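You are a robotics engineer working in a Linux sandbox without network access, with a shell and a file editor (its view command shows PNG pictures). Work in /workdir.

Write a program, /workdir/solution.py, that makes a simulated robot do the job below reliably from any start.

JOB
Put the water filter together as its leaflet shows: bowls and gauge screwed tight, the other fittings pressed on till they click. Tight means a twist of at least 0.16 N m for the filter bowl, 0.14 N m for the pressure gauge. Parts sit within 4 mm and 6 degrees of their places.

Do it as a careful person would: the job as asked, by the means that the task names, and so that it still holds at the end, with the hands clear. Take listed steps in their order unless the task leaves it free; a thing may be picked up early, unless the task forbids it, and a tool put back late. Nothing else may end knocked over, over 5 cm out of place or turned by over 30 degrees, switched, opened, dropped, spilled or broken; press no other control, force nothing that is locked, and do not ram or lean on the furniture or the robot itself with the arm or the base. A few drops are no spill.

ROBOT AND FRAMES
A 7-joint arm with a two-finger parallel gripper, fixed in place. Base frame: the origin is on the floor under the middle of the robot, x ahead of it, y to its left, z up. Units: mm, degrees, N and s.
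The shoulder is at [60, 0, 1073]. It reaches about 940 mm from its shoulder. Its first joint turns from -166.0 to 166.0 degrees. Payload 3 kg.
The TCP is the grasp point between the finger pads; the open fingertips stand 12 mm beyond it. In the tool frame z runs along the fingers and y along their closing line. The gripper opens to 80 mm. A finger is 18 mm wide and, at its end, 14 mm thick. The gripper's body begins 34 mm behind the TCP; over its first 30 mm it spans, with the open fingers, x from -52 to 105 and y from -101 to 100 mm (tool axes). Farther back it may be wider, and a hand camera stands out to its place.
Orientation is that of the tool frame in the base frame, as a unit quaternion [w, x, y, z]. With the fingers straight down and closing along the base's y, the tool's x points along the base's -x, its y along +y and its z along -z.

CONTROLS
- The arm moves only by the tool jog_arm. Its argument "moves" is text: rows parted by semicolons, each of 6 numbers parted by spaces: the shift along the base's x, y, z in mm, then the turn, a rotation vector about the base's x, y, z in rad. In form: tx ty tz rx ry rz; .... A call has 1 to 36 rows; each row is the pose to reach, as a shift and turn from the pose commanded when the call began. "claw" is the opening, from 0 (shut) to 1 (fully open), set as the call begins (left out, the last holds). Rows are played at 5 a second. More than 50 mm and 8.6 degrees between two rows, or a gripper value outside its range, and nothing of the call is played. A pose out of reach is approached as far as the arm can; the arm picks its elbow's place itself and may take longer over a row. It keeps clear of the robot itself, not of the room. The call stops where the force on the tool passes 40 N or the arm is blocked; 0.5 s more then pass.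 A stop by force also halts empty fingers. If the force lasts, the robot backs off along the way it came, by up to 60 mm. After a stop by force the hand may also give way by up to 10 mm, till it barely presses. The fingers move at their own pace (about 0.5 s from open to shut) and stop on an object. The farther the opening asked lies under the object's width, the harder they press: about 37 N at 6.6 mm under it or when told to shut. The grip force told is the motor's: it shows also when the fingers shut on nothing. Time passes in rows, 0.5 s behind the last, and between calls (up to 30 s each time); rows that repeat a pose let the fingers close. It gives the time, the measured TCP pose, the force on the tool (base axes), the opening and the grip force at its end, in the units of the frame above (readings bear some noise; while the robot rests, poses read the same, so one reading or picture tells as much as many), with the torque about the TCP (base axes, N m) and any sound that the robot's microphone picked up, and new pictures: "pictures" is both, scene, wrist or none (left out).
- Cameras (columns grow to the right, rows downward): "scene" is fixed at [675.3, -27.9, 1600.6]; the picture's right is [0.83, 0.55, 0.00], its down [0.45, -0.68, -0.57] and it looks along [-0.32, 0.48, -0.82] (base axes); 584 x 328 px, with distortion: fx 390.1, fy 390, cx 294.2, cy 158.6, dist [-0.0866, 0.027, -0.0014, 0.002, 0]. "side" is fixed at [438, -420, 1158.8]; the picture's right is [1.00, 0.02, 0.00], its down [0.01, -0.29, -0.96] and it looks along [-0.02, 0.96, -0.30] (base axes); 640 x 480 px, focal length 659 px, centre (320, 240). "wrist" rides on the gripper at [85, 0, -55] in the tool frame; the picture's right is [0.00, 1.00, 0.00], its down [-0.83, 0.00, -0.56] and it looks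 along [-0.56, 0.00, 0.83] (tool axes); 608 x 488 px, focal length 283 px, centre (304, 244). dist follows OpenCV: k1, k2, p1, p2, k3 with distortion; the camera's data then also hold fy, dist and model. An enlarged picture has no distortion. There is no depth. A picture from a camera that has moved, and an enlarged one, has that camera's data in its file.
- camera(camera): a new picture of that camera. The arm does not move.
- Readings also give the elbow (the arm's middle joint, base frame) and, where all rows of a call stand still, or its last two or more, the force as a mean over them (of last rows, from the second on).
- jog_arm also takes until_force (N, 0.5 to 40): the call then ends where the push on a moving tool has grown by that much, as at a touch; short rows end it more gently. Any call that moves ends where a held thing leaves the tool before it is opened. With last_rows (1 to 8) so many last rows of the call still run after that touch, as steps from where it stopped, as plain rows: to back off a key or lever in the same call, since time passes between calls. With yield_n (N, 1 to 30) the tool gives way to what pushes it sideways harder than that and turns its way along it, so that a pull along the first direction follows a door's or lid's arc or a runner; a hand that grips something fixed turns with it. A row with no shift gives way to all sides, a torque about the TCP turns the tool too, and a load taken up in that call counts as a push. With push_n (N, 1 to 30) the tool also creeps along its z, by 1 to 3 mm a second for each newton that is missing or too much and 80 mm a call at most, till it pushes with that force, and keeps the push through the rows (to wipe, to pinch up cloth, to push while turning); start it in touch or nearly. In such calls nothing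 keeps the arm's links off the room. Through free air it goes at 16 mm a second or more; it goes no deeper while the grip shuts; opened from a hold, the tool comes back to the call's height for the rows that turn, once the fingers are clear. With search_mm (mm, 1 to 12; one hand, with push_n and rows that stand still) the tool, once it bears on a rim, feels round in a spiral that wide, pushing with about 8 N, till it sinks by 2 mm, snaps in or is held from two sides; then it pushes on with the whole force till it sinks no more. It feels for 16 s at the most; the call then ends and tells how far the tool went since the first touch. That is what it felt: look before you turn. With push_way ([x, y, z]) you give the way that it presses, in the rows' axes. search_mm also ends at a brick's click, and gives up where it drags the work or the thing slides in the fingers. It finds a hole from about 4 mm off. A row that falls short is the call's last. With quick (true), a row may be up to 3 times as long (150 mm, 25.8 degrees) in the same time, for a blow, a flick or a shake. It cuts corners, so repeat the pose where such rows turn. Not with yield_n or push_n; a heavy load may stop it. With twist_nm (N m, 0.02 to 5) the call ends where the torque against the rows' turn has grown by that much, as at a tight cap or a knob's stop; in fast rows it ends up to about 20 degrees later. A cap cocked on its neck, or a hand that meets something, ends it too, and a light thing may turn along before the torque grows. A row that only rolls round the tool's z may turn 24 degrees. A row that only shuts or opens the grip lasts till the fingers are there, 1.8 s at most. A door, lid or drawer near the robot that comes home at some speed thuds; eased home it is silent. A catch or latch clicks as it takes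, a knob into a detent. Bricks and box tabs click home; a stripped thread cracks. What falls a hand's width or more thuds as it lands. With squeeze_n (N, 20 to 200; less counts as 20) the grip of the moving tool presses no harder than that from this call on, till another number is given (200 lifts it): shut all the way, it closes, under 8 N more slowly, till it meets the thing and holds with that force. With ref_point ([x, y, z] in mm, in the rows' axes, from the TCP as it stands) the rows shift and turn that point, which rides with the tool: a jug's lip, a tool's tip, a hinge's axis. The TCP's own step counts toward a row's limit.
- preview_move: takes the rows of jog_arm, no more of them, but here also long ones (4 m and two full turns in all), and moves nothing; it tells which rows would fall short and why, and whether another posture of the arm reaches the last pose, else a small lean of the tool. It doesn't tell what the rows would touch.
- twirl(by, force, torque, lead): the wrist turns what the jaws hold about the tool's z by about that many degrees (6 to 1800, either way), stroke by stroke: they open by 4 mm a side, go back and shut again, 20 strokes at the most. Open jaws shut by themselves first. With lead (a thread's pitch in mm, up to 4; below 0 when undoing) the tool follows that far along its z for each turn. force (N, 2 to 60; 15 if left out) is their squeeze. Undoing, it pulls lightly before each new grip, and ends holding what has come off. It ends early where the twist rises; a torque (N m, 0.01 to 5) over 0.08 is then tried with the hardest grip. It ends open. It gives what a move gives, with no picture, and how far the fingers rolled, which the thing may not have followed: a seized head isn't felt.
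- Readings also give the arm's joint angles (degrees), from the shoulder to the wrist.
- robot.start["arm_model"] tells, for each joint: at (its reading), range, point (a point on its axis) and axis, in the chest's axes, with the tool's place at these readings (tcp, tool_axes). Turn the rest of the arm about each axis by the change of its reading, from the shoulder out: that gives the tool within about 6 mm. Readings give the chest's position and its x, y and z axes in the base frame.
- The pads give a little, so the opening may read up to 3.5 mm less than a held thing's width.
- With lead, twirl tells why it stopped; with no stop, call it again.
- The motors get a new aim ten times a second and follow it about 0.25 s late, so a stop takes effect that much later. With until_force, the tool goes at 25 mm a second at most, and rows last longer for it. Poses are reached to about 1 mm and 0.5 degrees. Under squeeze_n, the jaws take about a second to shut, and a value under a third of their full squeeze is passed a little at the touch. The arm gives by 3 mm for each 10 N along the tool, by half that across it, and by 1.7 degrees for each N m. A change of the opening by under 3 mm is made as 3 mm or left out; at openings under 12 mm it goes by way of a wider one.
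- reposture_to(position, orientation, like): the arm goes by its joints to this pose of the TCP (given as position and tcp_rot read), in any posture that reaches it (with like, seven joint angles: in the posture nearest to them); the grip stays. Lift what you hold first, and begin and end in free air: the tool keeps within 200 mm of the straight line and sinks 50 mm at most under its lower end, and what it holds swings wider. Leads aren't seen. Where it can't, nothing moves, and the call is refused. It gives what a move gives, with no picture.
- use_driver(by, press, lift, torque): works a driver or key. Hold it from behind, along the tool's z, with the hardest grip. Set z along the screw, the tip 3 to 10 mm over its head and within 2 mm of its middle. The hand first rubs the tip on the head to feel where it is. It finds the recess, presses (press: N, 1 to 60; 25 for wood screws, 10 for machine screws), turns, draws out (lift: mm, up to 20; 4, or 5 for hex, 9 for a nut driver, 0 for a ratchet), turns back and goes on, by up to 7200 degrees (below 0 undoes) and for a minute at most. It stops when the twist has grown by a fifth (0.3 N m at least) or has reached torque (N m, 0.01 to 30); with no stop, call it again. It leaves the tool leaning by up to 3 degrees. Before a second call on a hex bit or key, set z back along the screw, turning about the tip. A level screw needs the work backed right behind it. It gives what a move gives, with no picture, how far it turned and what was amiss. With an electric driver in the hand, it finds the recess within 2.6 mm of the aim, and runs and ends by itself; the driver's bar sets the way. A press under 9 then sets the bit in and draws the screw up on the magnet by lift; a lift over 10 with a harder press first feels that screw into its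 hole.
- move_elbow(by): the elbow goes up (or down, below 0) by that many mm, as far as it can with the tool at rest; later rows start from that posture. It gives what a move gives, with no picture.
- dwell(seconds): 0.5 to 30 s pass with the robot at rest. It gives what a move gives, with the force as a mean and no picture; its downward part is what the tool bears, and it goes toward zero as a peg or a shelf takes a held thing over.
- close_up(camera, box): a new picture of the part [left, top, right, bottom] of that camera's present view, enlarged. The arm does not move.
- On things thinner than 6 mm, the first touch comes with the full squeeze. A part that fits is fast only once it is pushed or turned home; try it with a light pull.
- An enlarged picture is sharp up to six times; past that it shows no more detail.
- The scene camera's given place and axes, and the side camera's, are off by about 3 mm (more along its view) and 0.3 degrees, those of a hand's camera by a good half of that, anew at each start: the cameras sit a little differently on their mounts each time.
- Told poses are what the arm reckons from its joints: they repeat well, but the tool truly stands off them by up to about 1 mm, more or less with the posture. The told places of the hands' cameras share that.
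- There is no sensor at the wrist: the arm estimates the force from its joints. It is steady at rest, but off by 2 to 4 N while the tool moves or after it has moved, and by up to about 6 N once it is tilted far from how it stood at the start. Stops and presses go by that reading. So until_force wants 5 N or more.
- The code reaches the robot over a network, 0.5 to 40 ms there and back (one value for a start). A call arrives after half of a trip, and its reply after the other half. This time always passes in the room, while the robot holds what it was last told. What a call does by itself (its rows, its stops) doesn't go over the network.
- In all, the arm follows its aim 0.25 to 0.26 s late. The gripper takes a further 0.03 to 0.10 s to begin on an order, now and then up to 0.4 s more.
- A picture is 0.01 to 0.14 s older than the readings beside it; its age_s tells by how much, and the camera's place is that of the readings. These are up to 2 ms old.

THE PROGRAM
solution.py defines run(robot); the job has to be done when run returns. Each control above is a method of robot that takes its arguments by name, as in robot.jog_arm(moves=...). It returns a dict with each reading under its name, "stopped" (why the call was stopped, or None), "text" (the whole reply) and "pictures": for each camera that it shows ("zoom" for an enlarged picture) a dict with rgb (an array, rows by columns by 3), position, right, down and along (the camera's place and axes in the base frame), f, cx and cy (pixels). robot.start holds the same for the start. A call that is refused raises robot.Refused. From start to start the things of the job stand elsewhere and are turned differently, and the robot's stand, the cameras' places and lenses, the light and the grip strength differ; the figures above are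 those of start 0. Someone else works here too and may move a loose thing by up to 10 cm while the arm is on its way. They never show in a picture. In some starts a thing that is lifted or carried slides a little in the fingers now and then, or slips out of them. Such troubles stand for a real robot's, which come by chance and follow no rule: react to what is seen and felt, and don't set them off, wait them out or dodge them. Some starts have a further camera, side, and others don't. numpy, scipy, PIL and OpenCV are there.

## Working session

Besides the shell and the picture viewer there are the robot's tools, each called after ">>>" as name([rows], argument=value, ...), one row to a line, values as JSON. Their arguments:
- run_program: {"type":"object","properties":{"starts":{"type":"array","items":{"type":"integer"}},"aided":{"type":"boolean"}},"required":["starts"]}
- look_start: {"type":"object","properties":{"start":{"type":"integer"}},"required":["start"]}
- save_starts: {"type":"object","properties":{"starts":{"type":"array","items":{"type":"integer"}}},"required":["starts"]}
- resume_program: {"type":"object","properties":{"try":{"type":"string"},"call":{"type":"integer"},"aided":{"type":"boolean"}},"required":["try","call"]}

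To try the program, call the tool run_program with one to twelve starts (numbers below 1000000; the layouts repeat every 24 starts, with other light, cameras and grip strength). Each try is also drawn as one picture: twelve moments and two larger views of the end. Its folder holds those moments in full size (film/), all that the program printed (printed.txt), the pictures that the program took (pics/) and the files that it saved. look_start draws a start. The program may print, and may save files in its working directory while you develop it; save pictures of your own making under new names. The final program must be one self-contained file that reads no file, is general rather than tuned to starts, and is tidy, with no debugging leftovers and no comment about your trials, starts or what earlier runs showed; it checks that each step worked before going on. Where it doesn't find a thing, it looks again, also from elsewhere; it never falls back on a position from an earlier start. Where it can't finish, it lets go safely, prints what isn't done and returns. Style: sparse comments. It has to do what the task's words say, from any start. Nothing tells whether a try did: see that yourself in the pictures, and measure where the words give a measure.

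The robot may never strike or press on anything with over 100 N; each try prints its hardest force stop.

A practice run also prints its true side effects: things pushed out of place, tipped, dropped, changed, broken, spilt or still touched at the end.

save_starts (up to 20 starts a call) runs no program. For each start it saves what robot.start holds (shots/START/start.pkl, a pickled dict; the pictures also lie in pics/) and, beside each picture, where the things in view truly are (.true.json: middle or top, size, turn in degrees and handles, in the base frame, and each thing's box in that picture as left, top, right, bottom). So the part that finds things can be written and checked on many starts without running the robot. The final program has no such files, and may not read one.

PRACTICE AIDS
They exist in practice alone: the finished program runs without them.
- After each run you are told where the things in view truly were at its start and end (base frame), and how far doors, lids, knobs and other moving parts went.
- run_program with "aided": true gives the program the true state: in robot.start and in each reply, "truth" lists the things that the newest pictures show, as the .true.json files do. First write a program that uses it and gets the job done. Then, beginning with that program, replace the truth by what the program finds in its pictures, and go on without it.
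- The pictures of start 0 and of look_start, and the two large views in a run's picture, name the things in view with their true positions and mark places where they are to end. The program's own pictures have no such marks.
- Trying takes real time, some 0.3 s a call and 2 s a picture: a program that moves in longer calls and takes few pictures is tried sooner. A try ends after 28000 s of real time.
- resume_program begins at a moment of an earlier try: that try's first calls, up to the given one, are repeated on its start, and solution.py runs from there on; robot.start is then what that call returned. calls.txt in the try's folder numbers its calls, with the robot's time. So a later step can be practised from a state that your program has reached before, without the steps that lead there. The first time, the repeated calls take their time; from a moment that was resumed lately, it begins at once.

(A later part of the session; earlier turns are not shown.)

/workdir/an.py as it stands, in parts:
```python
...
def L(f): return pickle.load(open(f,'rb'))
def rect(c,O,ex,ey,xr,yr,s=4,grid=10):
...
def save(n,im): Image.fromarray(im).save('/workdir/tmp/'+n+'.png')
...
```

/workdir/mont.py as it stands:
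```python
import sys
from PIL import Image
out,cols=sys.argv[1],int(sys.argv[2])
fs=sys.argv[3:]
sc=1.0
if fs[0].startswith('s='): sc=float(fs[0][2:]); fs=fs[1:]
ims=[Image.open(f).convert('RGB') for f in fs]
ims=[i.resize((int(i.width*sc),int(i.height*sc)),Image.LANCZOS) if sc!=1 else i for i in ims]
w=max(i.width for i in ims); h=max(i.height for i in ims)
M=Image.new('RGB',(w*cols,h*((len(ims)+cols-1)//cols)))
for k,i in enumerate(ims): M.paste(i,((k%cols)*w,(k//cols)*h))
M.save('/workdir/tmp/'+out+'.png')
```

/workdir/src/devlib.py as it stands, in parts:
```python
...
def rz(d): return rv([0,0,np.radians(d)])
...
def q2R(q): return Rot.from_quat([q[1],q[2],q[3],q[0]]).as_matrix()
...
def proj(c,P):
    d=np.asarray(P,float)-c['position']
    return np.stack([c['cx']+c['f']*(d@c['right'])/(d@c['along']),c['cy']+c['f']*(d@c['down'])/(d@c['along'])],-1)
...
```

>>> run_program(starts=[24,25,26,27,28,29,30,31,32,33,34,35], aided=true)

```text
start 24: the program ran to its end; ended at 12 s after 10 calls; force stops 0; side effects: none; picture: runs/010_start24/film.png
truly, at the start (base frame, mm): filter base middle [495.0, 502.0, 770.0], turned -45.0 degrees; cartridge seal middle [585.0, 605.0, 736.0], turned -55.0 degrees; sediment cartridge middle [394.0, 775.0, 777.0], turned -69.0 degrees; cartridge seal middle [317.0, 581.0, 736.0], turned 133.0 degrees; carbon cartridge middle [296.0, 528.0, 777.0], turned 125.0 degrees; cartridge seal middle [647.0, 545.0, 736.0], turned -104.0 degrees; ceramic cartridge middle [221.0, 416.0, 777.0], turned -96.0 degrees; filter bowl middle [731.0, 458.0, 758.0], turned 122.0 degrees; filter bowl middle [666.0, 370.0, 758.0], turned -35.0 degrees; filter bowl middle [554.0, 288.0, 758.0], turned 130.0 degrees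; inlet elbow middle [350.0, 373.0, 740.0], turned -155.0 degrees; pressure gauge middle [392.0, 426.0, 744.0], turned 144.0 degrees; drain cap middle [107.0, 531.0, 740.0], turned -15.0 degrees; tap knob middle [147.0, 607.0, 742.0], turned -176.0 degrees; filter spout middle [491.0, 214.0, 815.0], turned -31.0 degrees; jar lid middle [173.0, 683.0, 738.0], turned 45.0 degrees
truly, at the end (base frame, mm): filter base middle [495.0, 502.0, 770.0], turned -45.0 degrees; cartridge seal middle [585.0, 605.0, 736.0], turned -55.0 degrees; sediment cartridge middle [394.0, 775.0, 777.0], turned -69.0 degrees; cartridge seal middle [317.0, 581.0, 736.0], turned 133.0 degrees; carbon cartridge middle [296.0, 528.0, 777.0], turned 125.0 degrees; cartridge seal middle [647.0, 545.0, 736.0], turned -104.0 degrees; ceramic cartridge middle [221.0, 416.0, 777.0], turned -96.0 degrees; filter bowl middle [731.0, 458.0, 758.0], turned 122.0 degrees; filter bowl middle [666.0, 370.0, 758.0], turned -35.0 degrees; filter bowl middle [554.0, 288.0, 758.0], turned 130.0 degrees; inlet elbow middle [350.0, 373.0, 740.0], turned -155.0 degrees; pressure gauge middle [392.0, 426.0, 744.0], turned 144.0 degrees; drain cap middle [107.0, 531.0, 740.0], turned -15.0 degrees; tap knob middle [147.0, 607.0, 742.0], turned -176.0 degrees; filter spout middle [491.0, 214.0, 815.0], turned -31.0 degrees; spout holder middle [488.0, 216.0, 743.0], turned -31.0 degrees

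start 25: the program ran to its end; ended at 11 s after 10 calls; force stops 0; side effects: none; picture: runs/010_start25/film.png
truly, at the start (base frame, mm): filter base middle [692.0, 75.0, 770.0], turned -95.0 degrees; cartridge seal middle [479.0, 76.0, 736.0], turned 45.0 degrees; sediment cartridge middle [523.0, 202.0, 777.0], turned -62.0 degrees; cartridge seal middle [456.0, -3.0, 736.0], turned 44.0 degrees; carbon cartridge middle [864.0, 100.0, 777.0], turned -23.0 degrees; cartridge seal middle [557.0, 132.0, 736.0], turned -165.0 degrees; ceramic cartridge middle [865.0, 342.0, 777.0], turned 100.0 degrees; filter bowl middle [821.0, -139.0, 758.0], turned 32.0 degrees; filter bowl middle [705.0, -120.0, 796.0], turned 0.0 degrees; filter bowl middle [614.0, -134.0, 758.0], turned 134.0 degrees; inlet elbow middle [687.0, 393.0, 740.0], turned -101.0 degrees; pressure gauge middle [601.0, 334.0, 744.0], turned -41.0 degrees; drain cap middle [641.0, 248.0, 740.0], turned -148.0 degrees; tap knob middle [554.0, 39.0, 742.0], turned 66.0 degrees; filter spout middle [503.0, -109.0, 815.0], turned -102.0 degrees; jar lid middle [605.0, 461.0, 738.0], turned 0.0 degrees
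truly, at the end (base frame, mm): filter base middle [692.0, 75.0, 770.0], turned -95.0 degrees; cartridge seal middle [479.0, 76.0, 736.0], turned 45.0 degrees; sediment cartridge middle [523.0, 202.0, 777.0], turned -62.0 degrees; cartridge seal middle [456.0, -3.0, 736.0], turned 44.0 degrees; carbon cartridge middle [864.0, 100.0, 777.0], turned -23.0 degrees; cartridge seal middle [557.0, 132.0, 736.0], turned -165.0 degrees; ceramic cartridge middle [865.0, 342.0, 777.0], turned 100.0 degrees; filter bowl middle [821.0, -139.0, 758.0], turned 32.0 degrees; filter bowl middle [705.0, -120.0, 796.0], turned 0.0 degrees; filter bowl middle [614.0, -134.0, 758.0], turned 134.0 degrees; inlet elbow middle [687.0, 393.0, 740.0], turned -101.0 degrees; pressure gauge middle [601.0, 334.0, 744.0], turned -41.0 degrees; drain cap middle [641.0, 248.0, 740.0], turned -148.0 degrees; tap knob middle [554.0, 39.0, 742.0], turned 66.0 degrees; filter spout middle [503.0, -109.0, 815.0], turned -102.0 degrees; spout holder middle [504.0, -106.0, 743.0], turned -102.0 degrees

start 26: the program ran to its end; ended at 9 s after 10 calls; force stops 0; side effects: none; picture: runs/010_start26/film.png
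truly, at the start (base frame, mm): filter base middle [548.0, -382.0, 770.0], turned 59.0 degrees; cartridge seal middle [605.0, -26.0, 736.0], turned -141.0 degrees; sediment cartridge middle [658.0, -196.0, 777.0], turned -176.0 degrees; cartridge seal middle [767.0, -277.0, 736.0], turned 43.0 degrees; carbon cartridge middle [612.0, -111.0, 777.0], turned 124.0 degrees; cartridge seal middle [699.0, -249.0, 736.0], turned 41.0 degrees; ceramic cartridge middle [699.0, -75.0, 777.0], turned -167.0 degrees; filter bowl middle [456.0, -600.0, 758.0], turned 73.0 degrees; filter bowl middle [319.0, -480.0, 758.0], turned 27.0 degrees; filter bowl middle [385.0, -363.0, 758.0], turned -98.0 degrees; inlet elbow middle [785.0, -168.0, 740.0], turned -26.0 degrees; pressure gauge middle [525.0, -33.0, 744.0], turned -124.0 degrees; drain cap middle [347.0, -137.0, 740.0], turned 37.0 degrees; tap knob middle [444.0, -164.0, 742.0], turned 159.0 degrees; filter spout middle [275.0, -312.0, 815.0], turned -135.0 degrees; spout holder middle [278.0, -309.0, 743.0], turned -135.0 degrees
truly, at the end (base frame, mm): filter base middle [548.0, -382.0, 770.0], turned 59.0 degrees; cartridge seal middle [605.0, -26.0, 736.0], turned -141.0 degrees; sediment cartridge middle [658.0, -196.0, 777.0], turned -176.0 degrees; cartridge seal middle [767.0, -277.0, 736.0], turned 43.0 degrees; carbon cartridge middle [612.0, -111.0, 777.0], turned 124.0 degrees; cartridge seal middle [699.0, -249.0, 736.0], turned 41.0 degrees; ceramic cartridge middle [699.0, -75.0, 777.0], turned -167.0 degrees; filter bowl middle [456.0, -600.0, 758.0], turned 73.0 degrees; filter bowl middle [319.0, -480.0, 758.0], turned 27.0 degrees; filter bowl middle [385.0, -363.0, 758.0], turned -98.0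 degrees; inlet elbow middle [785.0, -168.0, 740.0], turned -26.0 degrees; pressure gauge middle [525.0, -33.0, 744.0], turned -124.0 degrees; drain cap middle [347.0, -137.0, 740.0], turned 37.0 degrees; tap knob middle [444.0, -164.0, 742.0], turned 159.0 degrees; filter spout middle [275.0, -312.0, 815.0], turned -135.0 degrees; spout holder middle [278.0, -309.0, 743.0], turned -135.0 degrees

start 27: the program ran to its end; ended at 12 s after 10 calls; force stops 0; side effects: none; picture: runs/010_start27/film.png
truly, at the start (base frame, mm): filter base middle [467.0, 596.0, 770.0], turned -48.0 degrees; cartridge seal middle [353.0, 790.0, 736.0], turned 53.0 degrees; sediment cartridge middle [328.0, 544.0, 777.0], turned -52.0 degrees; cartridge seal middle [298.0, 668.0, 736.0], turned -164.0 degrees; carbon cartridge middle [511.0, 766.0, 777.0], turned -124.0 degrees; cartridge seal middle [292.0, 484.0, 736.0], turned 152.0 degrees; ceramic cartridge middle [239.0, 706.0, 777.0], turned -136.0 degrees; filter bowl middle [699.0, 540.0, 758.0], turned 121.0 degrees; filter bowl middle [666.0, 398.0, 758.0], turned -64.0 degrees; filter bowl middle [604.0, 323.0, 796.0], turned 38.0 degrees; inlet elbow middle [251.0, 598.0, 740.0], turned -63.0 degrees; pressure gauge middle [165.0, 592.0, 744.0], turned 99.0 degrees; drain cap middle [538.0, 418.0, 740.0], turned 50.0 degrees; tap knob middle [354.0, 443.0, 742.0], turned -99.0 degrees; filter spout middle [475.0, 310.0, 815.0], turned -59.0 degrees; spout holder middle [473.0, 313.0, 743.0], turned -59.0 degrees
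truly, at the end (base frame, mm): filter base middle [467.0, 596.0, 770.0], turned -48.0 degrees; cartridge seal middle [353.0, 790.0, 736.0], turned 53.0 degrees; sediment cartridge middle [328.0, 544.0, 777.0], turned -52.0 degrees; cartridge seal middle [298.0, 668.0, 736.0], turned -164.0 degrees; carbon cartridge middle [511.0, 766.0, 777.0], turned -124.0 degrees; cartridge seal middle [292.0, 484.0, 736.0], turned 152.0 degrees; ceramic cartridge middle [239.0, 706.0, 777.0], turned -136.0 degrees; filter bowl middle [699.0, 540.0, 758.0], turned 121.0 degrees; filter bowl middle [666.0, 398.0, 758.0], turned -64.0 degrees; filter bowl middle [604.0, 323.0, 796.0], turned 38.0 degrees; inlet elbow middle [251.0, 598.0, 740.0], turned -63.0 degrees; pressure gauge middle [165.0, 592.0, 744.0], turned 99.0 degrees; drain cap middle [538.0, 418.0, 740.0], turned 50.0 degrees; tap knob middle [354.0, 443.0, 742.0], turned -99.0 degrees; filter spout middle [475.0, 310.0, 815.0], turned -59.0 degrees; spout holder middle [473.0, 313.0, 743.0], turned -59.0 degrees

start 28: the program ran to its end; ended at 11 s after 10 calls; force stops 0; side effects: none; picture: runs/010_start28/film.png
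truly, at the start (base frame, mm): filter base middle [354.0, 573.0, 770.0], turned -45.0 degrees; cartridge seal middle [336.0, 762.0, 736.0], turned 57.0 degrees; sediment cartridge middle [72.0, 584.0, 777.0], turned 58.0 degrees; cartridge seal middle [39.0, 669.0, 736.0], turned -52.0 degrees; carbon cartridge middle [159.0, 775.0, 777.0], turned 80.0 degrees; cartridge seal middle [186.0, 638.0, 736.0], turned 128.0 degrees; ceramic cartridge middle [293.0, 449.0, 777.0], turned -138.0 degrees; filter bowl middle [535.0, 561.0, 758.0], turned -110.0 degrees; filter bowl middle [448.0, 675.0, 758.0], turned 156.0 degrees; filter bowl middle [636.0, 480.0, 758.0], turned 9.0 degrees; inlet elbow middle [206.0, 516.0, 740.0], turned -129.0 degrees; pressure gauge middle [142.0, 699.0, 744.0], turned 3.0 degrees; drain cap middle [385.0, 373.0, 740.0], turned 161.0 degrees; tap knob middle [519.0, 436.0, 742.0], turned -44.0 degrees; filter spout middle [355.0, 303.0, 815.0], turned -47.0 degrees; spout holder middle [353.0, 306.0, 743.0], turned -47.0 degrees
truly, at the end (base frame, mm): filter base middle [354.0, 573.0, 770.0], turned -45.0 degrees; cartridge seal middle [336.0, 762.0, 736.0], turned 57.0 degrees; sediment cartridge middle [72.0, 584.0, 777.0], turned 58.0 degrees; cartridge seal middle [39.0, 669.0, 736.0], turned -52.0 degrees; carbon cartridge middle [159.0, 775.0, 777.0], turned 80.0 degrees; cartridge seal middle [186.0, 638.0, 736.0], turned 128.0 degrees; ceramic cartridge middle [293.0, 449.0, 777.0], turned -138.0 degrees; filter bowl middle [535.0, 561.0, 758.0], turned -110.0 degrees; filter bowl middle [448.0, 675.0, 758.0], turned 156.0 degrees; filter bowl middle [636.0, 480.0, 758.0], turned 9.0 degrees; inlet elbow middle [206.0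, 516.0, 740.0], turned -129.0 degrees; pressure gauge middle [142.0, 699.0, 744.0], turned 3.0 degrees; drain cap middle [385.0, 373.0, 740.0], turned 161.0 degrees; tap knob middle [519.0, 436.0, 742.0], turned -44.0 degrees; filter spout middle [355.0, 303.0, 815.0], turned -47.0 degrees; spout holder middle [353.0, 306.0, 743.0], turned -47.0 degrees

start 29: the program ran to its end; ended at 12 s after 10 calls; force stops 0; side effects: none; picture: runs/010_start29/film.png
truly, at the start (base frame, mm): filter base middle [460.0, 467.0, 770.0], turned -45.0 degrees; cartridge seal middle [568.0, 321.0, 736.0], turned 131.0 degrees; sediment cartridge middle [273.0, 557.0, 777.0], turned 111.0 degrees; cartridge seal middle [443.0, 661.0, 736.0], turned 34.0 degrees; carbon cartridge middle [352.0, 606.0, 777.0], turned 45.0 degrees; cartridge seal middle [296.0, 666.0, 736.0], turned 46.0 degrees; ceramic cartridge middle [337.0, 800.0, 777.0], turned 70.0 degrees; filter bowl middle [718.0, 348.0, 758.0], turned -123.0 degrees; filter bowl middle [630.0, 481.0, 758.0], turned -76.0 degrees; filter bowl middle [333.0, 269.0, 758.0], turned -21.0 degrees; inlet elbow middle [206.0, 422.0, 740.0], turned -146.0 degrees; pressure gauge middle [295.0, 391.0, 744.0], turned 72.0 degrees; drain cap middle [165.0, 548.0, 740.0], turned 169.0 degrees; tap knob middle [220.0, 620.0, 742.0], turned 35.0 degrees; filter spout middle [459.0, 198.0, 815.0], turned -43.0 degrees; jar lid middle [137.0, 648.0, 738.0], turned 45.0 degrees
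truly, at the end (base frame, mm): filter base middle [460.0, 467.0, 770.0], turned -45.0 degrees; cartridge seal middle [568.0, 321.0, 736.0], turned 131.0 degrees; sediment cartridge middle [273.0, 557.0, 777.0], turned 111.0 degrees; cartridge seal middle [443.0, 661.0, 736.0], turned 34.0 degrees; carbon cartridge middle [352.0, 606.0, 777.0], turned 45.0 degrees; cartridge seal middle [296.0, 666.0, 736.0], turned 46.0 degrees; ceramic cartridge middle [337.0, 800.0, 777.0], turned 70.0 degrees; filter bowl middle [718.0, 348.0, 758.0], turned -123.0 degrees; filter bowl middle [630.0, 481.0, 758.0], turned -76.0 degrees; filter bowl middle [333.0, 269.0, 758.0], turned -21.0 degrees; inlet elbow middle [206.0, 422.0, 740.0], turned -146.0 degrees; pressure gauge middle [295.0, 391.0, 744.0], turned 72.0 degrees; drain cap middle [165.0, 548.0, 740.0], turned 169.0 degrees; tap knob middle [220.0, 620.0, 742.0], turned 35.0 degrees; filter spout middle [459.0, 198.0, 815.0], turned -43.0 degrees; spout holder middle [457.0, 200.0, 743.0], turned -43.0 degrees

start 30: the program ran to its end; ended at 13 s after 10 calls; force stops 0; side effects: none; picture: runs/010_start30/film.png
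truly, at the start (base frame, mm): filter base middle [495.0, 361.0, 770.0], turned -45.0 degrees; cartridge seal middle [349.0, 154.0, 736.0], turned 124.0 degrees; sediment cartridge middle [534.0, 475.0, 777.0], turned -158.0 degrees; cartridge seal middle [431.0, 674.0, 736.0], turned -121.0 degrees; carbon cartridge middle [464.0, 559.0, 777.0], turned -64.0 degrees; cartridge seal middle [286.0, 278.0, 736.0], turned 14.0 degrees; ceramic cartridge middle [299.0, 346.0, 777.0], turned -132.0 degrees; filter bowl middle [679.0, 242.0, 758.0], turned 148.0 degrees; filter bowl middle [392.0, 288.0, 758.0], turned 123.0 degrees; filter bowl middle [644.0, 105.0, 758.0], turned 89.0 degrees; inlet elbow middle [189.0, 416.0, 740.0], turned -66.0 degrees; pressure gauge middle [385.0, 549.0, 744.0], turned 92.0 degrees; drain cap middle [568.0, 202.0, 740.0], turned -176.0 degrees; tap knob middle [366.0, 479.0, 742.0], turned 134.0 degrees; filter spout middle [485.0, 113.0, 815.0], turned -46.0 degrees; spout holder middle [483.0, 116.0, 743.0], turned -46.0 degrees
truly, at the end (base frame, mm): filter base middle [495.0, 361.0, 770.0], turned -45.0 degrees; cartridge seal middle [349.0, 154.0, 736.0], turned 124.0 degrees; sediment cartridge middle [534.0, 475.0, 777.0], turned -158.0 degrees; cartridge seal middle [431.0, 674.0, 736.0], turned -121.0 degrees; carbon cartridge middle [464.0, 559.0, 777.0], turned -64.0 degrees; cartridge seal middle [286.0, 278.0, 736.0], turned 14.0 degrees; ceramic cartridge middle [299.0, 346.0, 777.0], turned -132.0 degrees; filter bowl middle [679.0, 242.0, 758.0], turned 148.0 degrees; filter bowl middle [392.0, 288.0, 758.0], turned 123.0 degrees; filter bowl middle [644.0, 105.0, 758.0], turned 89.0 degrees; inlet elbow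 middle [189.0, 416.0, 740.0], turned -66.0 degrees; pressure gauge middle [385.0, 549.0, 744.0], turned 92.0 degrees; drain cap middle [568.0, 202.0, 740.0], turned -176.0 degrees; tap knob middle [366.0, 479.0, 742.0], turned 134.0 degrees; filter spout middle [485.0, 113.0, 815.0], turned -46.0 degrees; spout holder middle [483.0, 116.0, 743.0], turned -46.0 degrees

start 31: the program ran to its end; ended at 14 s after 10 calls; force stops 0; side effects: none; picture: runs/010_start31/film.png
truly, at the start (base frame, mm): filter base middle [495.0, 502.0, 770.0], turned -45.0 degrees; cartridge seal middle [550.0, 626.0, 736.0], turned 116.0 degrees; sediment cartridge middle [300.0, 655.0, 777.0], turned 177.0 degrees; cartridge seal middle [448.0, 306.0, 736.0], turned 37.0 degrees; carbon cartridge middle [295.0, 554.0, 777.0], turned -23.0 degrees; cartridge seal middle [413.0, 746.0, 736.0], turned -48.0 degrees; ceramic cartridge middle [226.0, 455.0, 777.0], turned 108.0 degrees; filter bowl middle [739.0, 412.0, 758.0], turned 125.0 degrees; filter bowl middle [677.0, 320.0, 758.0], turned -174.0 degrees; filter bowl middle [596.0, 240.0, 758.0], turned 131.0 degrees; inlet elbow middle [400.0, 391.0, 740.0], turned 38.0 degrees; pressure gauge middle [405.0, 683.0, 744.0], turned 66.0 degrees; drain cap middle [330.0, 440.0, 740.0], turned 99.0 degrees; tap knob middle [626.0, 542.0, 742.0], turned -144.0 degrees; filter spout middle [496.0, 195.0, 815.0], turned -54.0 degrees; jar lid middle [173.0, 683.0, 738.0], turned 45.0 degrees
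truly, at the end (base frame, mm): filter base middle [495.0, 502.0, 770.0], turned -45.0 degrees; cartridge seal middle [550.0, 626.0, 736.0], turned 116.0 degrees; sediment cartridge middle [300.0, 655.0, 777.0], turned 177.0 degrees; cartridge seal middle [448.0, 306.0, 736.0], turned 37.0 degrees; carbon cartridge middle [295.0, 554.0, 777.0], turned -23.0 degrees; cartridge seal middle [413.0, 746.0, 736.0], turned -48.0 degrees; ceramic cartridge middle [226.0, 455.0, 777.0], turned 108.0 degrees; filter bowl middle [739.0, 412.0, 758.0], turned 125.0 degrees; filter bowl middle [677.0, 320.0, 758.0], turned -174.0 degrees; filter bowl middle [596.0, 240.0, 758.0], turned 131.0 degrees; inlet elbow middle [400.0, 391.0, 740.0], turned 38.0 degrees; pressure gauge middle [405.0, 683.0, 744.0], turned 66.0 degrees; drain cap middle [330.0, 440.0, 740.0], turned 99.0 degrees; tap knob middle [626.0, 542.0, 742.0], turned -144.0 degrees; filter spout middle [496.0, 195.0, 815.0], turned -54.0 degrees; spout holder middle [494.0, 197.0, 743.0], turned -54.0 degrees

start 32: the program ran to its end; ended at 11 s after 10 calls; force stops 0; side effects: none; picture: runs/010_start32/film.png
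truly, at the start (base frame, mm): filter base middle [495.0, 431.0, 770.0], turned -45.0 degrees; cartridge seal middle [347.0, 325.0, 736.0], turned 142.0 degrees; sediment cartridge middle [330.0, 417.0, 777.0], turned 13.0 degrees; cartridge seal middle [546.0, 605.0, 736.0], turned -145.0 degrees; carbon cartridge middle [575.0, 537.0, 777.0], turned 173.0 degrees; cartridge seal middle [671.0, 328.0, 736.0], turned 155.0 degrees; ceramic cartridge middle [235.0, 425.0, 777.0], turned -48.0 degrees; filter bowl middle [664.0, 450.0, 758.0], turned 107.0 degrees; filter bowl middle [410.0, 267.0, 758.0], turned -172.0 degrees; filter bowl middle [601.0, 238.0, 758.0], turned 21.0 degrees; inlet elbow middle [350.0, 521.0, 740.0], turned 71.0 degrees; pressure gauge middle [214.0, 497.0, 744.0], turned 61.0 degrees; drain cap middle [172.0, 416.0, 740.0], turned -100.0 degrees; tap knob middle [263.0, 313.0, 742.0], turned 111.0 degrees; filter spout middle [489.0, 169.0, 815.0], turned -45.0 degrees; spout holder middle [486.0, 171.0, 743.0], turned -45.0 degrees
truly, at the end (base frame, mm): filter base middle [495.0, 431.0, 770.0], turned -45.0 degrees; cartridge seal middle [347.0, 325.0, 736.0], turned 142.0 degrees; sediment cartridge middle [330.0, 417.0, 777.0], turned 13.0 degrees; cartridge seal middle [546.0, 605.0, 736.0], turned -145.0 degrees; carbon cartridge middle [575.0, 537.0, 777.0], turned 173.0 degrees; cartridge seal middle [671.0, 328.0, 736.0], turned 155.0 degrees; ceramic cartridge middle [235.0, 425.0, 777.0], turned -48.0 degrees; filter bowl middle [664.0, 450.0, 758.0], turned 107.0 degrees; filter bowl middle [410.0, 267.0, 758.0], turned -172.0 degrees; filter bowl middle [601.0, 238.0, 758.0], turned 21.0 degrees; inlet elbow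 middle [350.0, 521.0, 740.0], turned 71.0 degrees; pressure gauge middle [214.0, 497.0, 744.0], turned 61.0 degrees; drain cap middle [172.0, 416.0, 740.0], turned -100.0 degrees; tap knob middle [263.0, 313.0, 742.0], turned 111.0 degrees; filter spout middle [489.0, 169.0, 815.0], turned -45.0 degrees; spout holder middle [486.0, 171.0, 743.0], turned -45.0 degrees

start 33: the program ran to its end; ended at 12 s after 10 calls; force stops 0; side effects: none; picture: runs/010_start33/film.png
truly, at the start (base frame, mm): filter base middle [332.0, 502.0, 770.0], turned -42.0 degrees; cartridge seal middle [294.0, 802.0, 736.0], turned -138.0 degrees; sediment cartridge middle [211.0, 362.0, 777.0], turned 145.0 degrees; cartridge seal middle [229.0, 640.0, 736.0], turned 6.0 degrees; carbon cartridge middle [285.0, 709.0, 777.0], turned 121.0 degrees; cartridge seal middle [351.0, 328.0, 736.0], turned 163.0 degrees; ceramic cartridge middle [179.0, 483.0, 777.0], turned 175.0 degrees; filter bowl middle [575.0, 435.0, 758.0], turned 104.0 degrees; filter bowl middle [381.0, 643.0, 758.0], turned 119.0 degrees; filter bowl middle [463.0, 304.0, 758.0], turned 62.0 degrees; inlet elbow middle [143.0, 392.0, 740.0], turned 145.0 degrees; pressure gauge middle [134.0, 692.0, 744.0], turned 178.0 degrees; drain cap middle [477.0, 545.0, 740.0], turned 89.0 degrees; tap knob middle [128.0, 551.0, 742.0], turned 34.0 degrees; filter spout middle [332.0, 220.0, 815.0], turned -53.0 degrees; spout holder middle [330.0, 223.0, 743.0], turned -53.0 degrees
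truly, at the end (base frame, mm): filter base middle [332.0, 502.0, 770.0], turned -42.0 degrees; cartridge seal middle [294.0, 802.0, 736.0], turned -138.0 degrees; sediment cartridge middle [211.0, 362.0, 777.0], turned 145.0 degrees; cartridge seal middle [229.0, 640.0, 736.0], turned 6.0 degrees; carbon cartridge middle [285.0, 709.0, 777.0], turned 121.0 degrees; cartridge seal middle [351.0, 328.0, 736.0], turned 163.0 degrees; ceramic cartridge middle [179.0, 483.0, 777.0], turned 175.0 degrees; filter bowl middle [575.0, 435.0, 758.0], turned 104.0 degrees; filter bowl middle [381.0, 643.0, 758.0], turned 119.0 degrees; filter bowl middle [463.0, 304.0, 758.0], turned 62.0 degrees; inlet elbow middle [143.0, 392.0, 740.0], turned 145.0 degrees; pressure gauge middle [134.0, 692.0, 744.0], turned 178.0 degrees; drain cap middle [477.0, 545.0, 740.0], turned 89.0 degrees; tap knob middle [128.0, 551.0, 742.0], turned 34.0 degrees; filter spout middle [332.0, 220.0, 815.0], turned -53.0 degrees; spout holder middle [330.0, 223.0, 743.0], turned -53.0 degrees

start 34: the program ran to its end; ended at 13 s after 10 calls; force stops 0; side effects: none; picture: runs/010_start34/film.png
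truly, at the start (base frame, mm): filter base middle [492.0, 477.0, 770.0], turned 47.0 degrees; cartridge seal middle [322.0, 641.0, 736.0], turned 65.0 degrees; sediment cartridge middle [143.0, 542.0, 777.0], turned -172.0 degrees; cartridge seal middle [479.0, 716.0, 736.0], turned -170.0 degrees; carbon cartridge middle [413.0, 774.0, 777.0], turned 147.0 degrees; cartridge seal middle [503.0, 317.0, 736.0], turned 36.0 degrees; ceramic cartridge middle [337.0, 749.0, 777.0], turned 20.0 degrees; filter bowl middle [758.0, 430.0, 758.0], turned -179.0 degrees; filter bowl middle [637.0, 441.0, 758.0], turned 46.0 degrees; filter bowl middle [613.0, 235.0, 758.0], turned 92.0 degrees; inlet elbow middle [361.0, 579.0, 740.0], turned 180.0 degrees; pressure gauge middle [281.0, 508.0, 744.0], turned -99.0 degrees; drain cap middle [411.0, 223.0, 740.0], turned 115.0 degrees; tap knob middle [663.0, 298.0, 742.0], turned 169.0 degrees; filter spout middle [489.0, 240.0, 815.0], turned -45.0 degrees; spout holder middle [486.0, 242.0, 743.0], turned -45.0 degrees
truly, at the end (base frame, mm): filter base middle [492.0, 477.0, 770.0], turned 47.0 degrees; cartridge seal middle [322.0, 641.0, 736.0], turned 65.0 degrees; sediment cartridge middle [143.0, 542.0, 777.0], turned -172.0 degrees; cartridge seal middle [479.0, 716.0, 736.0], turned -170.0 degrees; carbon cartridge middle [413.0, 774.0, 777.0], turned 147.0 degrees; cartridge seal middle [503.0, 317.0, 736.0], turned 36.0 degrees; ceramic cartridge middle [337.0, 749.0, 777.0], turned 20.0 degrees; filter bowl middle [758.0, 430.0, 758.0], turned -179.0 degrees; filter bowl middle [637.0, 441.0, 758.0], turned 46.0 degrees; filter bowl middle [613.0, 235.0, 758.0], turned 92.0 degrees; inlet elbow middle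 [361.0, 579.0, 740.0], turned 180.0 degrees; pressure gauge middle [281.0, 508.0, 744.0], turned -99.0 degrees; drain cap middle [411.0, 223.0, 740.0], turned 115.0 degrees; tap knob middle [663.0, 298.0, 742.0], turned 169.0 degrees; filter spout middle [489.0, 240.0, 815.0], turned -45.0 degrees; spout holder middle [486.0, 242.0, 743.0], turned -45.0 degrees

start 35: the program ran to its end; ended at 13 s after 10 calls; force stops 0; side effects: none; picture: runs/010_start35/film.png
truly, at the start (base frame, mm): filter base middle [460.0, 537.0, 770.0], turned -45.0 degrees; cartridge seal middle [225.0, 540.0, 736.0], turned -36.0 degrees; sediment cartridge middle [305.0, 634.0, 777.0], turned -77.0 degrees; cartridge seal middle [276.0, 496.0, 736.0], turned 0.0 degrees; carbon cartridge middle [363.0, 791.0, 777.0], turned 83.0 degrees; cartridge seal middle [226.0, 647.0, 736.0], turned -133.0 degrees; ceramic cartridge middle [413.0, 421.0, 777.0], turned 38.0 degrees; filter bowl middle [629.0, 554.0, 758.0], turned 114.0 degrees; filter bowl middle [651.0, 403.0, 758.0], turned 40.0 degrees; filter bowl middle [545.0, 325.0, 758.0], turned 151.0 degrees; inlet elbow middle [420.0, 725.0, 740.0], turned -141.0 degrees; pressure gauge middle [289.0, 382.0, 744.0], turned -107.0 degrees; drain cap middle [382.0, 362.0, 740.0], turned -3.0 degrees; tap knob middle [549.0, 641.0, 742.0], turned -132.0 degrees; filter spout middle [426.0, 253.0, 815.0], turned -45.0 degrees; spout holder middle [423.0, 255.0, 743.0], turned -45.0 degrees
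truly, at the end (base frame, mm): filter base middle [460.0, 537.0, 770.0], turned -45.0 degrees; cartridge seal middle [225.0, 540.0, 736.0], turned -36.0 degrees; sediment cartridge middle [305.0, 634.0, 777.0], turned -77.0 degrees; cartridge seal middle [276.0, 496.0, 736.0], turned 0.0 degrees; carbon cartridge middle [363.0, 791.0, 777.0], turned 83.0 degrees; cartridge seal middle [226.0, 647.0, 736.0], turned -133.0 degrees; ceramic cartridge middle [413.0, 421.0, 777.0], turned 38.0 degrees; filter bowl middle [629.0, 554.0, 758.0], turned 114.0 degrees; filter bowl middle [651.0, 403.0, 758.0], turned 40.0 degrees; filter bowl middle [545.0, 325.0, 758.0], turned 151.0 degrees; inlet elbow middle [420.0, 725.0, 740.0], turned -141.0 degrees; pressure gauge middle [289.0, 382.0, 744.0], turned -107.0 degrees; drain cap middle [382.0, 362.0, 740.0], turned -3.0 degrees; tap knob middle [549.0, 641.0, 742.0], turned -132.0 degrees; filter spout middle [426.0, 253.0, 815.0], turned -45.0 degrees; spout holder middle [423.0, 255.0, 743.0], turned -45.0 degrees
```

```bash
cd /workdir
cat > col.py <<'E'
exec(open('an.py').read())
import matplotlib; matplotlib.use('Agg')
E
python3 -c "import matplotlib" 2>&1; cat > col.py <<'E'
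exec(open('an.py').read())
import collections
S=collections.defaultdict(list)
for s in range(24,36):
    row=collections.defaultdict(list)
    for k in range(3):
        c=L(f'runs/010_start{s}/s{k}.pkl'); im=cv2.GaussianBlur(c['rgb'].astype(np.float32),(0,0),.8)
        def at(P):
            u=proj(c,np.array(P,float))-.5
            if 3<u[0]<604 and 3<u[1]<315: return im[int(round(u[1])),int(round(u[0]))]
        for t in c['truth']:
            p=np.array(t['centre']); n=t['name']; h=t['size'][2]/2; v=None
            if n=='filter base':
                Rb=rz(t['yaw'])
                for nm,q in dict(base=[42,10,-8],neck=[15,26,8],wood=[-150,0,-40]).items():
                    v=at(p+Rb@q)
                    if v is not None: row[nm].append(v)
                continue
            if n=='filter bowl':
                if t['tilt']==0: continue
                u=rz(t['yaw'])@[1,0,0]
                for nm,q in dict(collar=-57,tube=0).items():
                    v=at(p+u*q+[0,0,20])
                    if v is not None: row[nm].append(v)
                continue
            if 'cartridge' in n: v=at(p+[11,0,h])
            elif n=='inlet elbow': v=at(p+[0,0,10])
            elif n=='spout holder': v=at(p+rz(t['yaw'])@[20,10,0])
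            elif n in('drain cap','tap knob','pressure gauge'): v=at(p+[5,0,h])
            if v is not None: row[n.split()[0] if n!='cartridge seal' else 'seal'].append(v)
    for k,v in row.items():
        v=np.median(v,0); S[k].append([np.log(v[0]/v[1]),np.log(v[2]/v[1]),v.max()])
for k,v in S.items():
    v=np.array(v); print(f'{k:9s}','a',np.percentile(v[:,0],[0,50,100]),'b',np.percentile(v[:,1],[0,50,100]),'max',np.percentile(v[:,2],[0,50,100]).round())
E
python3 col.py; python3 mont.py a 3 s=0.9 runs/010_start{25,27,28,30,33,34}/s2.png runs/010_start{25,29,34}/s0.png
```

```text
Traceback (most recent call last):
  File "<string>", line 1, in <module>
    import matplotlib
ModuleNotFoundError: No module named 'matplotlib'
base      a [-0.08 -0.02  0.03] b [0.02 0.1  0.16] max [102. 125. 165.]
neck      a [-0.03  0.04  0.07] b [-0.05  0.03  0.09] max [138. 166. 219.]
wood      a [0.2  0.29 0.37] b [-0.33 -0.2  -0.1 ] max [ 53.  82. 122.]
seal      a [0.8  0.92 1.  ] b [-0.21 -0.11 -0.04] max [102. 141. 177.]
sediment  a [-0.05  0.02  0.06] b [-0.    0.05  0.08] max [159. 222. 254.]
carbon    a [-0.04  0.03  0.08] b [0.01 0.1  0.16] max [37. 45. 74.]
collar    a [-0.5  -0.44  0.03] b [0.06 0.6  0.69] max [116. 131. 152.]
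pressure  a [-0.06  0.03  0.06] b [0.01 0.06 0.09] max [171. 233. 253.]
tap       a [-0.83 -0.76 -0.67] b [-0.54 -0.45 -0.37] max [ 86. 125. 178.]
tube      a [-0.08 -0.03  0.03] b [0.03 0.11 0.18] max [ 82. 100. 133.]
spout     a [0.13 0.21 0.28] b [-0.38 -0.24 -0.16] max [118. 141. 200.]
ceramic   a [0.47 0.56 0.59] b [-0.61 -0.54 -0.5 ] max [152. 172. 193.]
inlet     a [-0.54 -0.44 -0.16] b [0.51 0.58 0.65] max [112. 145. 208.]
drain     a [0.78 1.   1.12] b [-0.07 -0.    0.08] max [120. 169. 207.]
```

View /workdir/tmp/a.png

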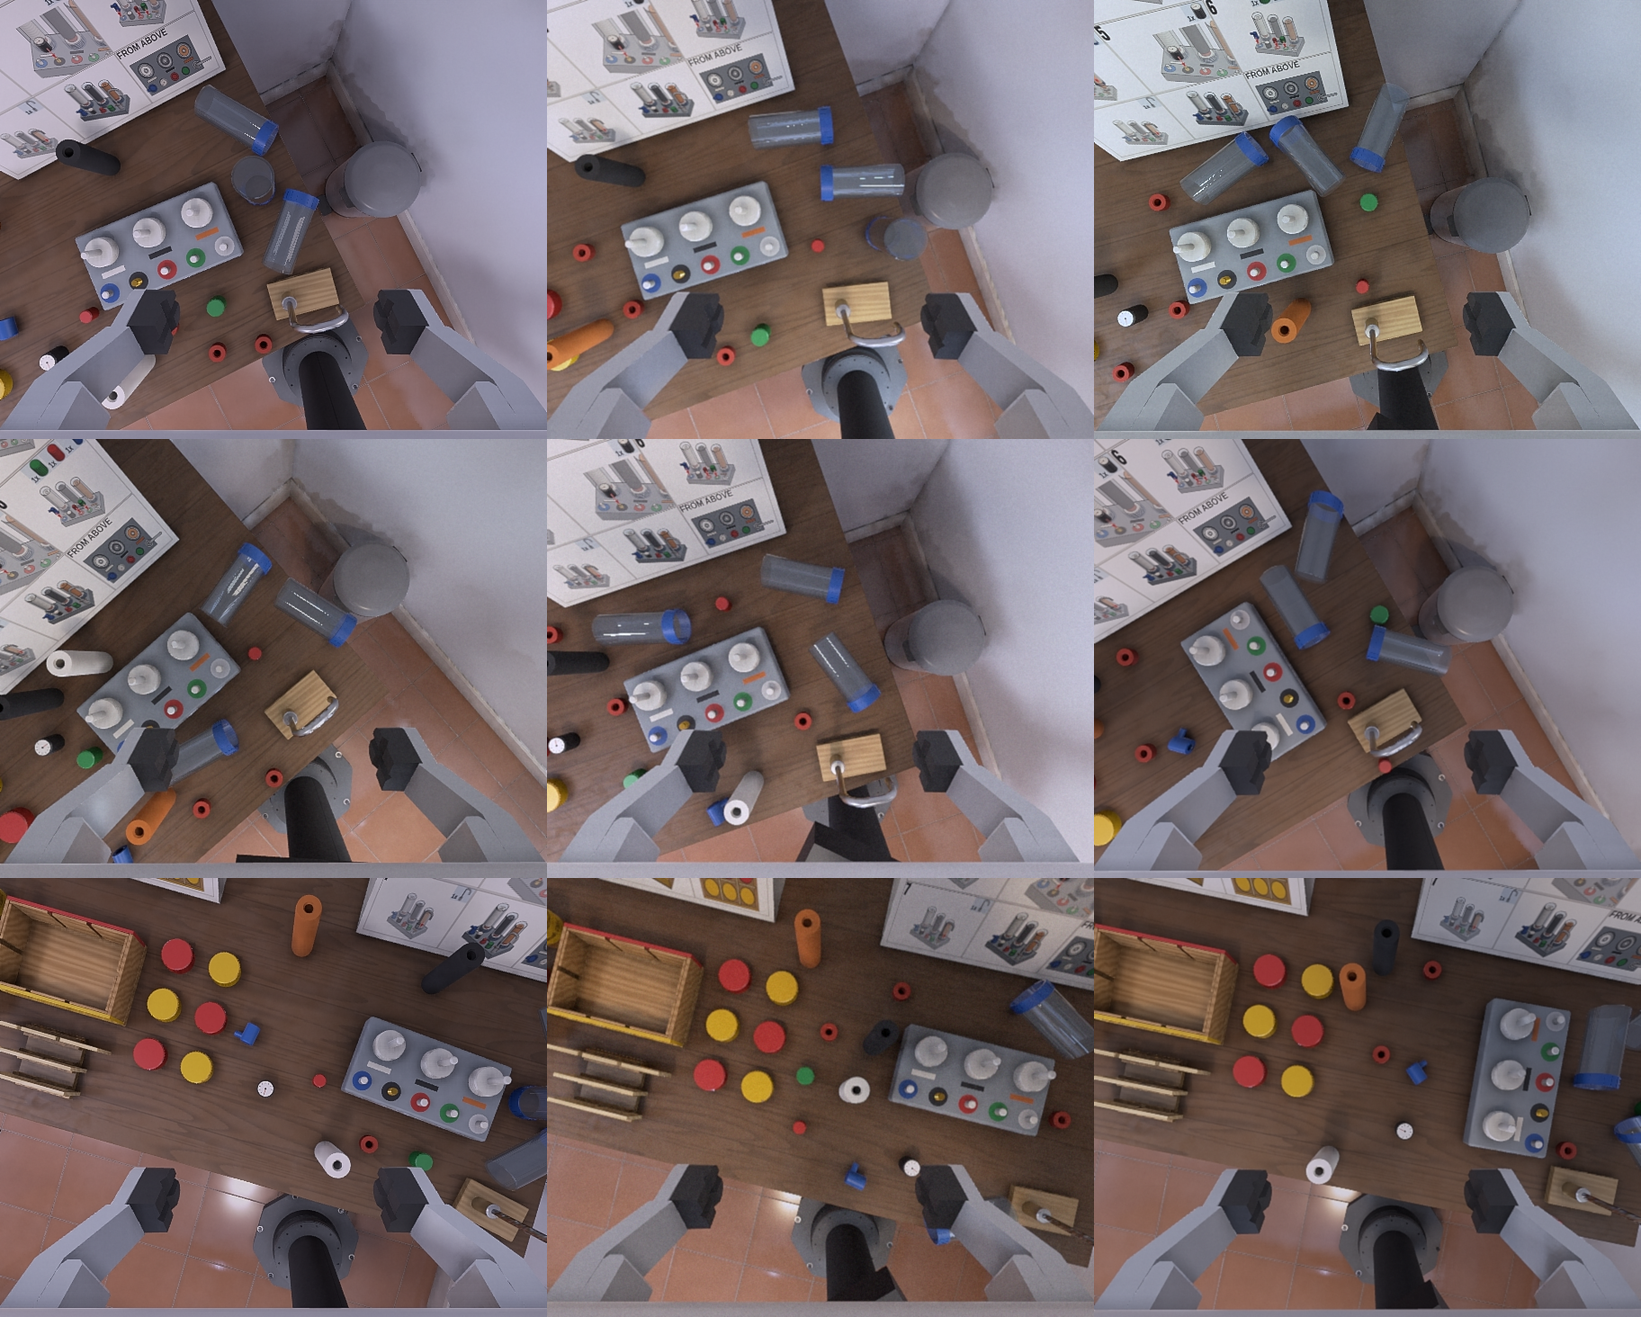

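```bash
cd /workdir; cat > m.py <<'E'
exec(open('an.py').read())
def J(k):
    d=json.load(open(f'runs/003_start0/pics/{k:03d}_zoom.json')); d={a:np.array(b) for a,b in d.items()}; d['rgb']=np.array(Image.open(f'runs/003_start0/pics/{k:03d}_zoom.png').convert('RGB')); return d
ex=rz(-31)@[1,0,0]
O=np.array([491,214,741])-ex*29.5
a=rect(J(7),O,ex,[0,0,1],(-30,100),(-20,160),4.5)
Rb=rz(-45)
b=rect(J(6),np.array([494.65,501.2,762])+Rb@[-52,-42,0],[1,0,0],[0,0,1],(-65,65),(-20,40),4.5)
c=L('runs/010_start27/s2.pkl')
cs=L('tmp/cal.pkl')[1]
c=L('runs/005_start0/base1.pkl')
e=rect(J(8),[350,373,742],[1,0,0],[0,0,1],(-45,85),(-25,35),4.5)
c=L('runs/005_start0/w80.pkl')
f=rect(c,[350,373,742],rz(-155)@[1,0,0],rz(-155)@[0,1,0],(-65,65),(-30,30),4.5)
u=rz(130)@[1,0,0]; 
c=L('runs/008_start0/b8.pkl')
g=rect(L('runs/005_start0/base1.pkl'),[554,288,758],u,rz(130)@[0,1,0],(-80,80),(-45,45),4.5)
h=rect(J(7),[554,288,758],u,[0,0,1],(-80,80),(-45,45),4.5)
save('a',np.hstack([a,np.vstack([b,e,f]),np.vstack([g,h])]))
# leaflet corners by triangulation, wall
for s in (27,28): 
    c=L(f'runs/010_start{s}/s2.pkl'); print([t for t in c['truth'] if 'leaf' in t['name']])
import glob
for f in glob.glob('runs/008_start0/b*.pkl'):
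    t=[t for t in L(f)['truth'] or [] if 'leaf' in t['name']]
    if t: print(t); break
A=[]
for f in glob.glob('runs/008_start*/b*z.pkl'):
    c=L(f); R=q2R(c['rot']); A.append(np.r_[R.T@(c['position']-c['tcp']),R.T@c['along']*1000])
print(np.mean(A,0),np.std(A,0))
E
python3 m.py
```

```text
[]
[]
[{'name': 'water filter leaflet', 'centre': [704.0, 706.0, 863.0], 'size': [420.0, 193.0, 265.0], 'yaw': -44.0, 'tilt': 0, 'foot_top_z': [730.0, 995.0]}]
[  85.15    0.06  -55.08 -562.54    0.16  826.79] [0.45 0.42 0.19 0.87 0.93 0.6 ]
```

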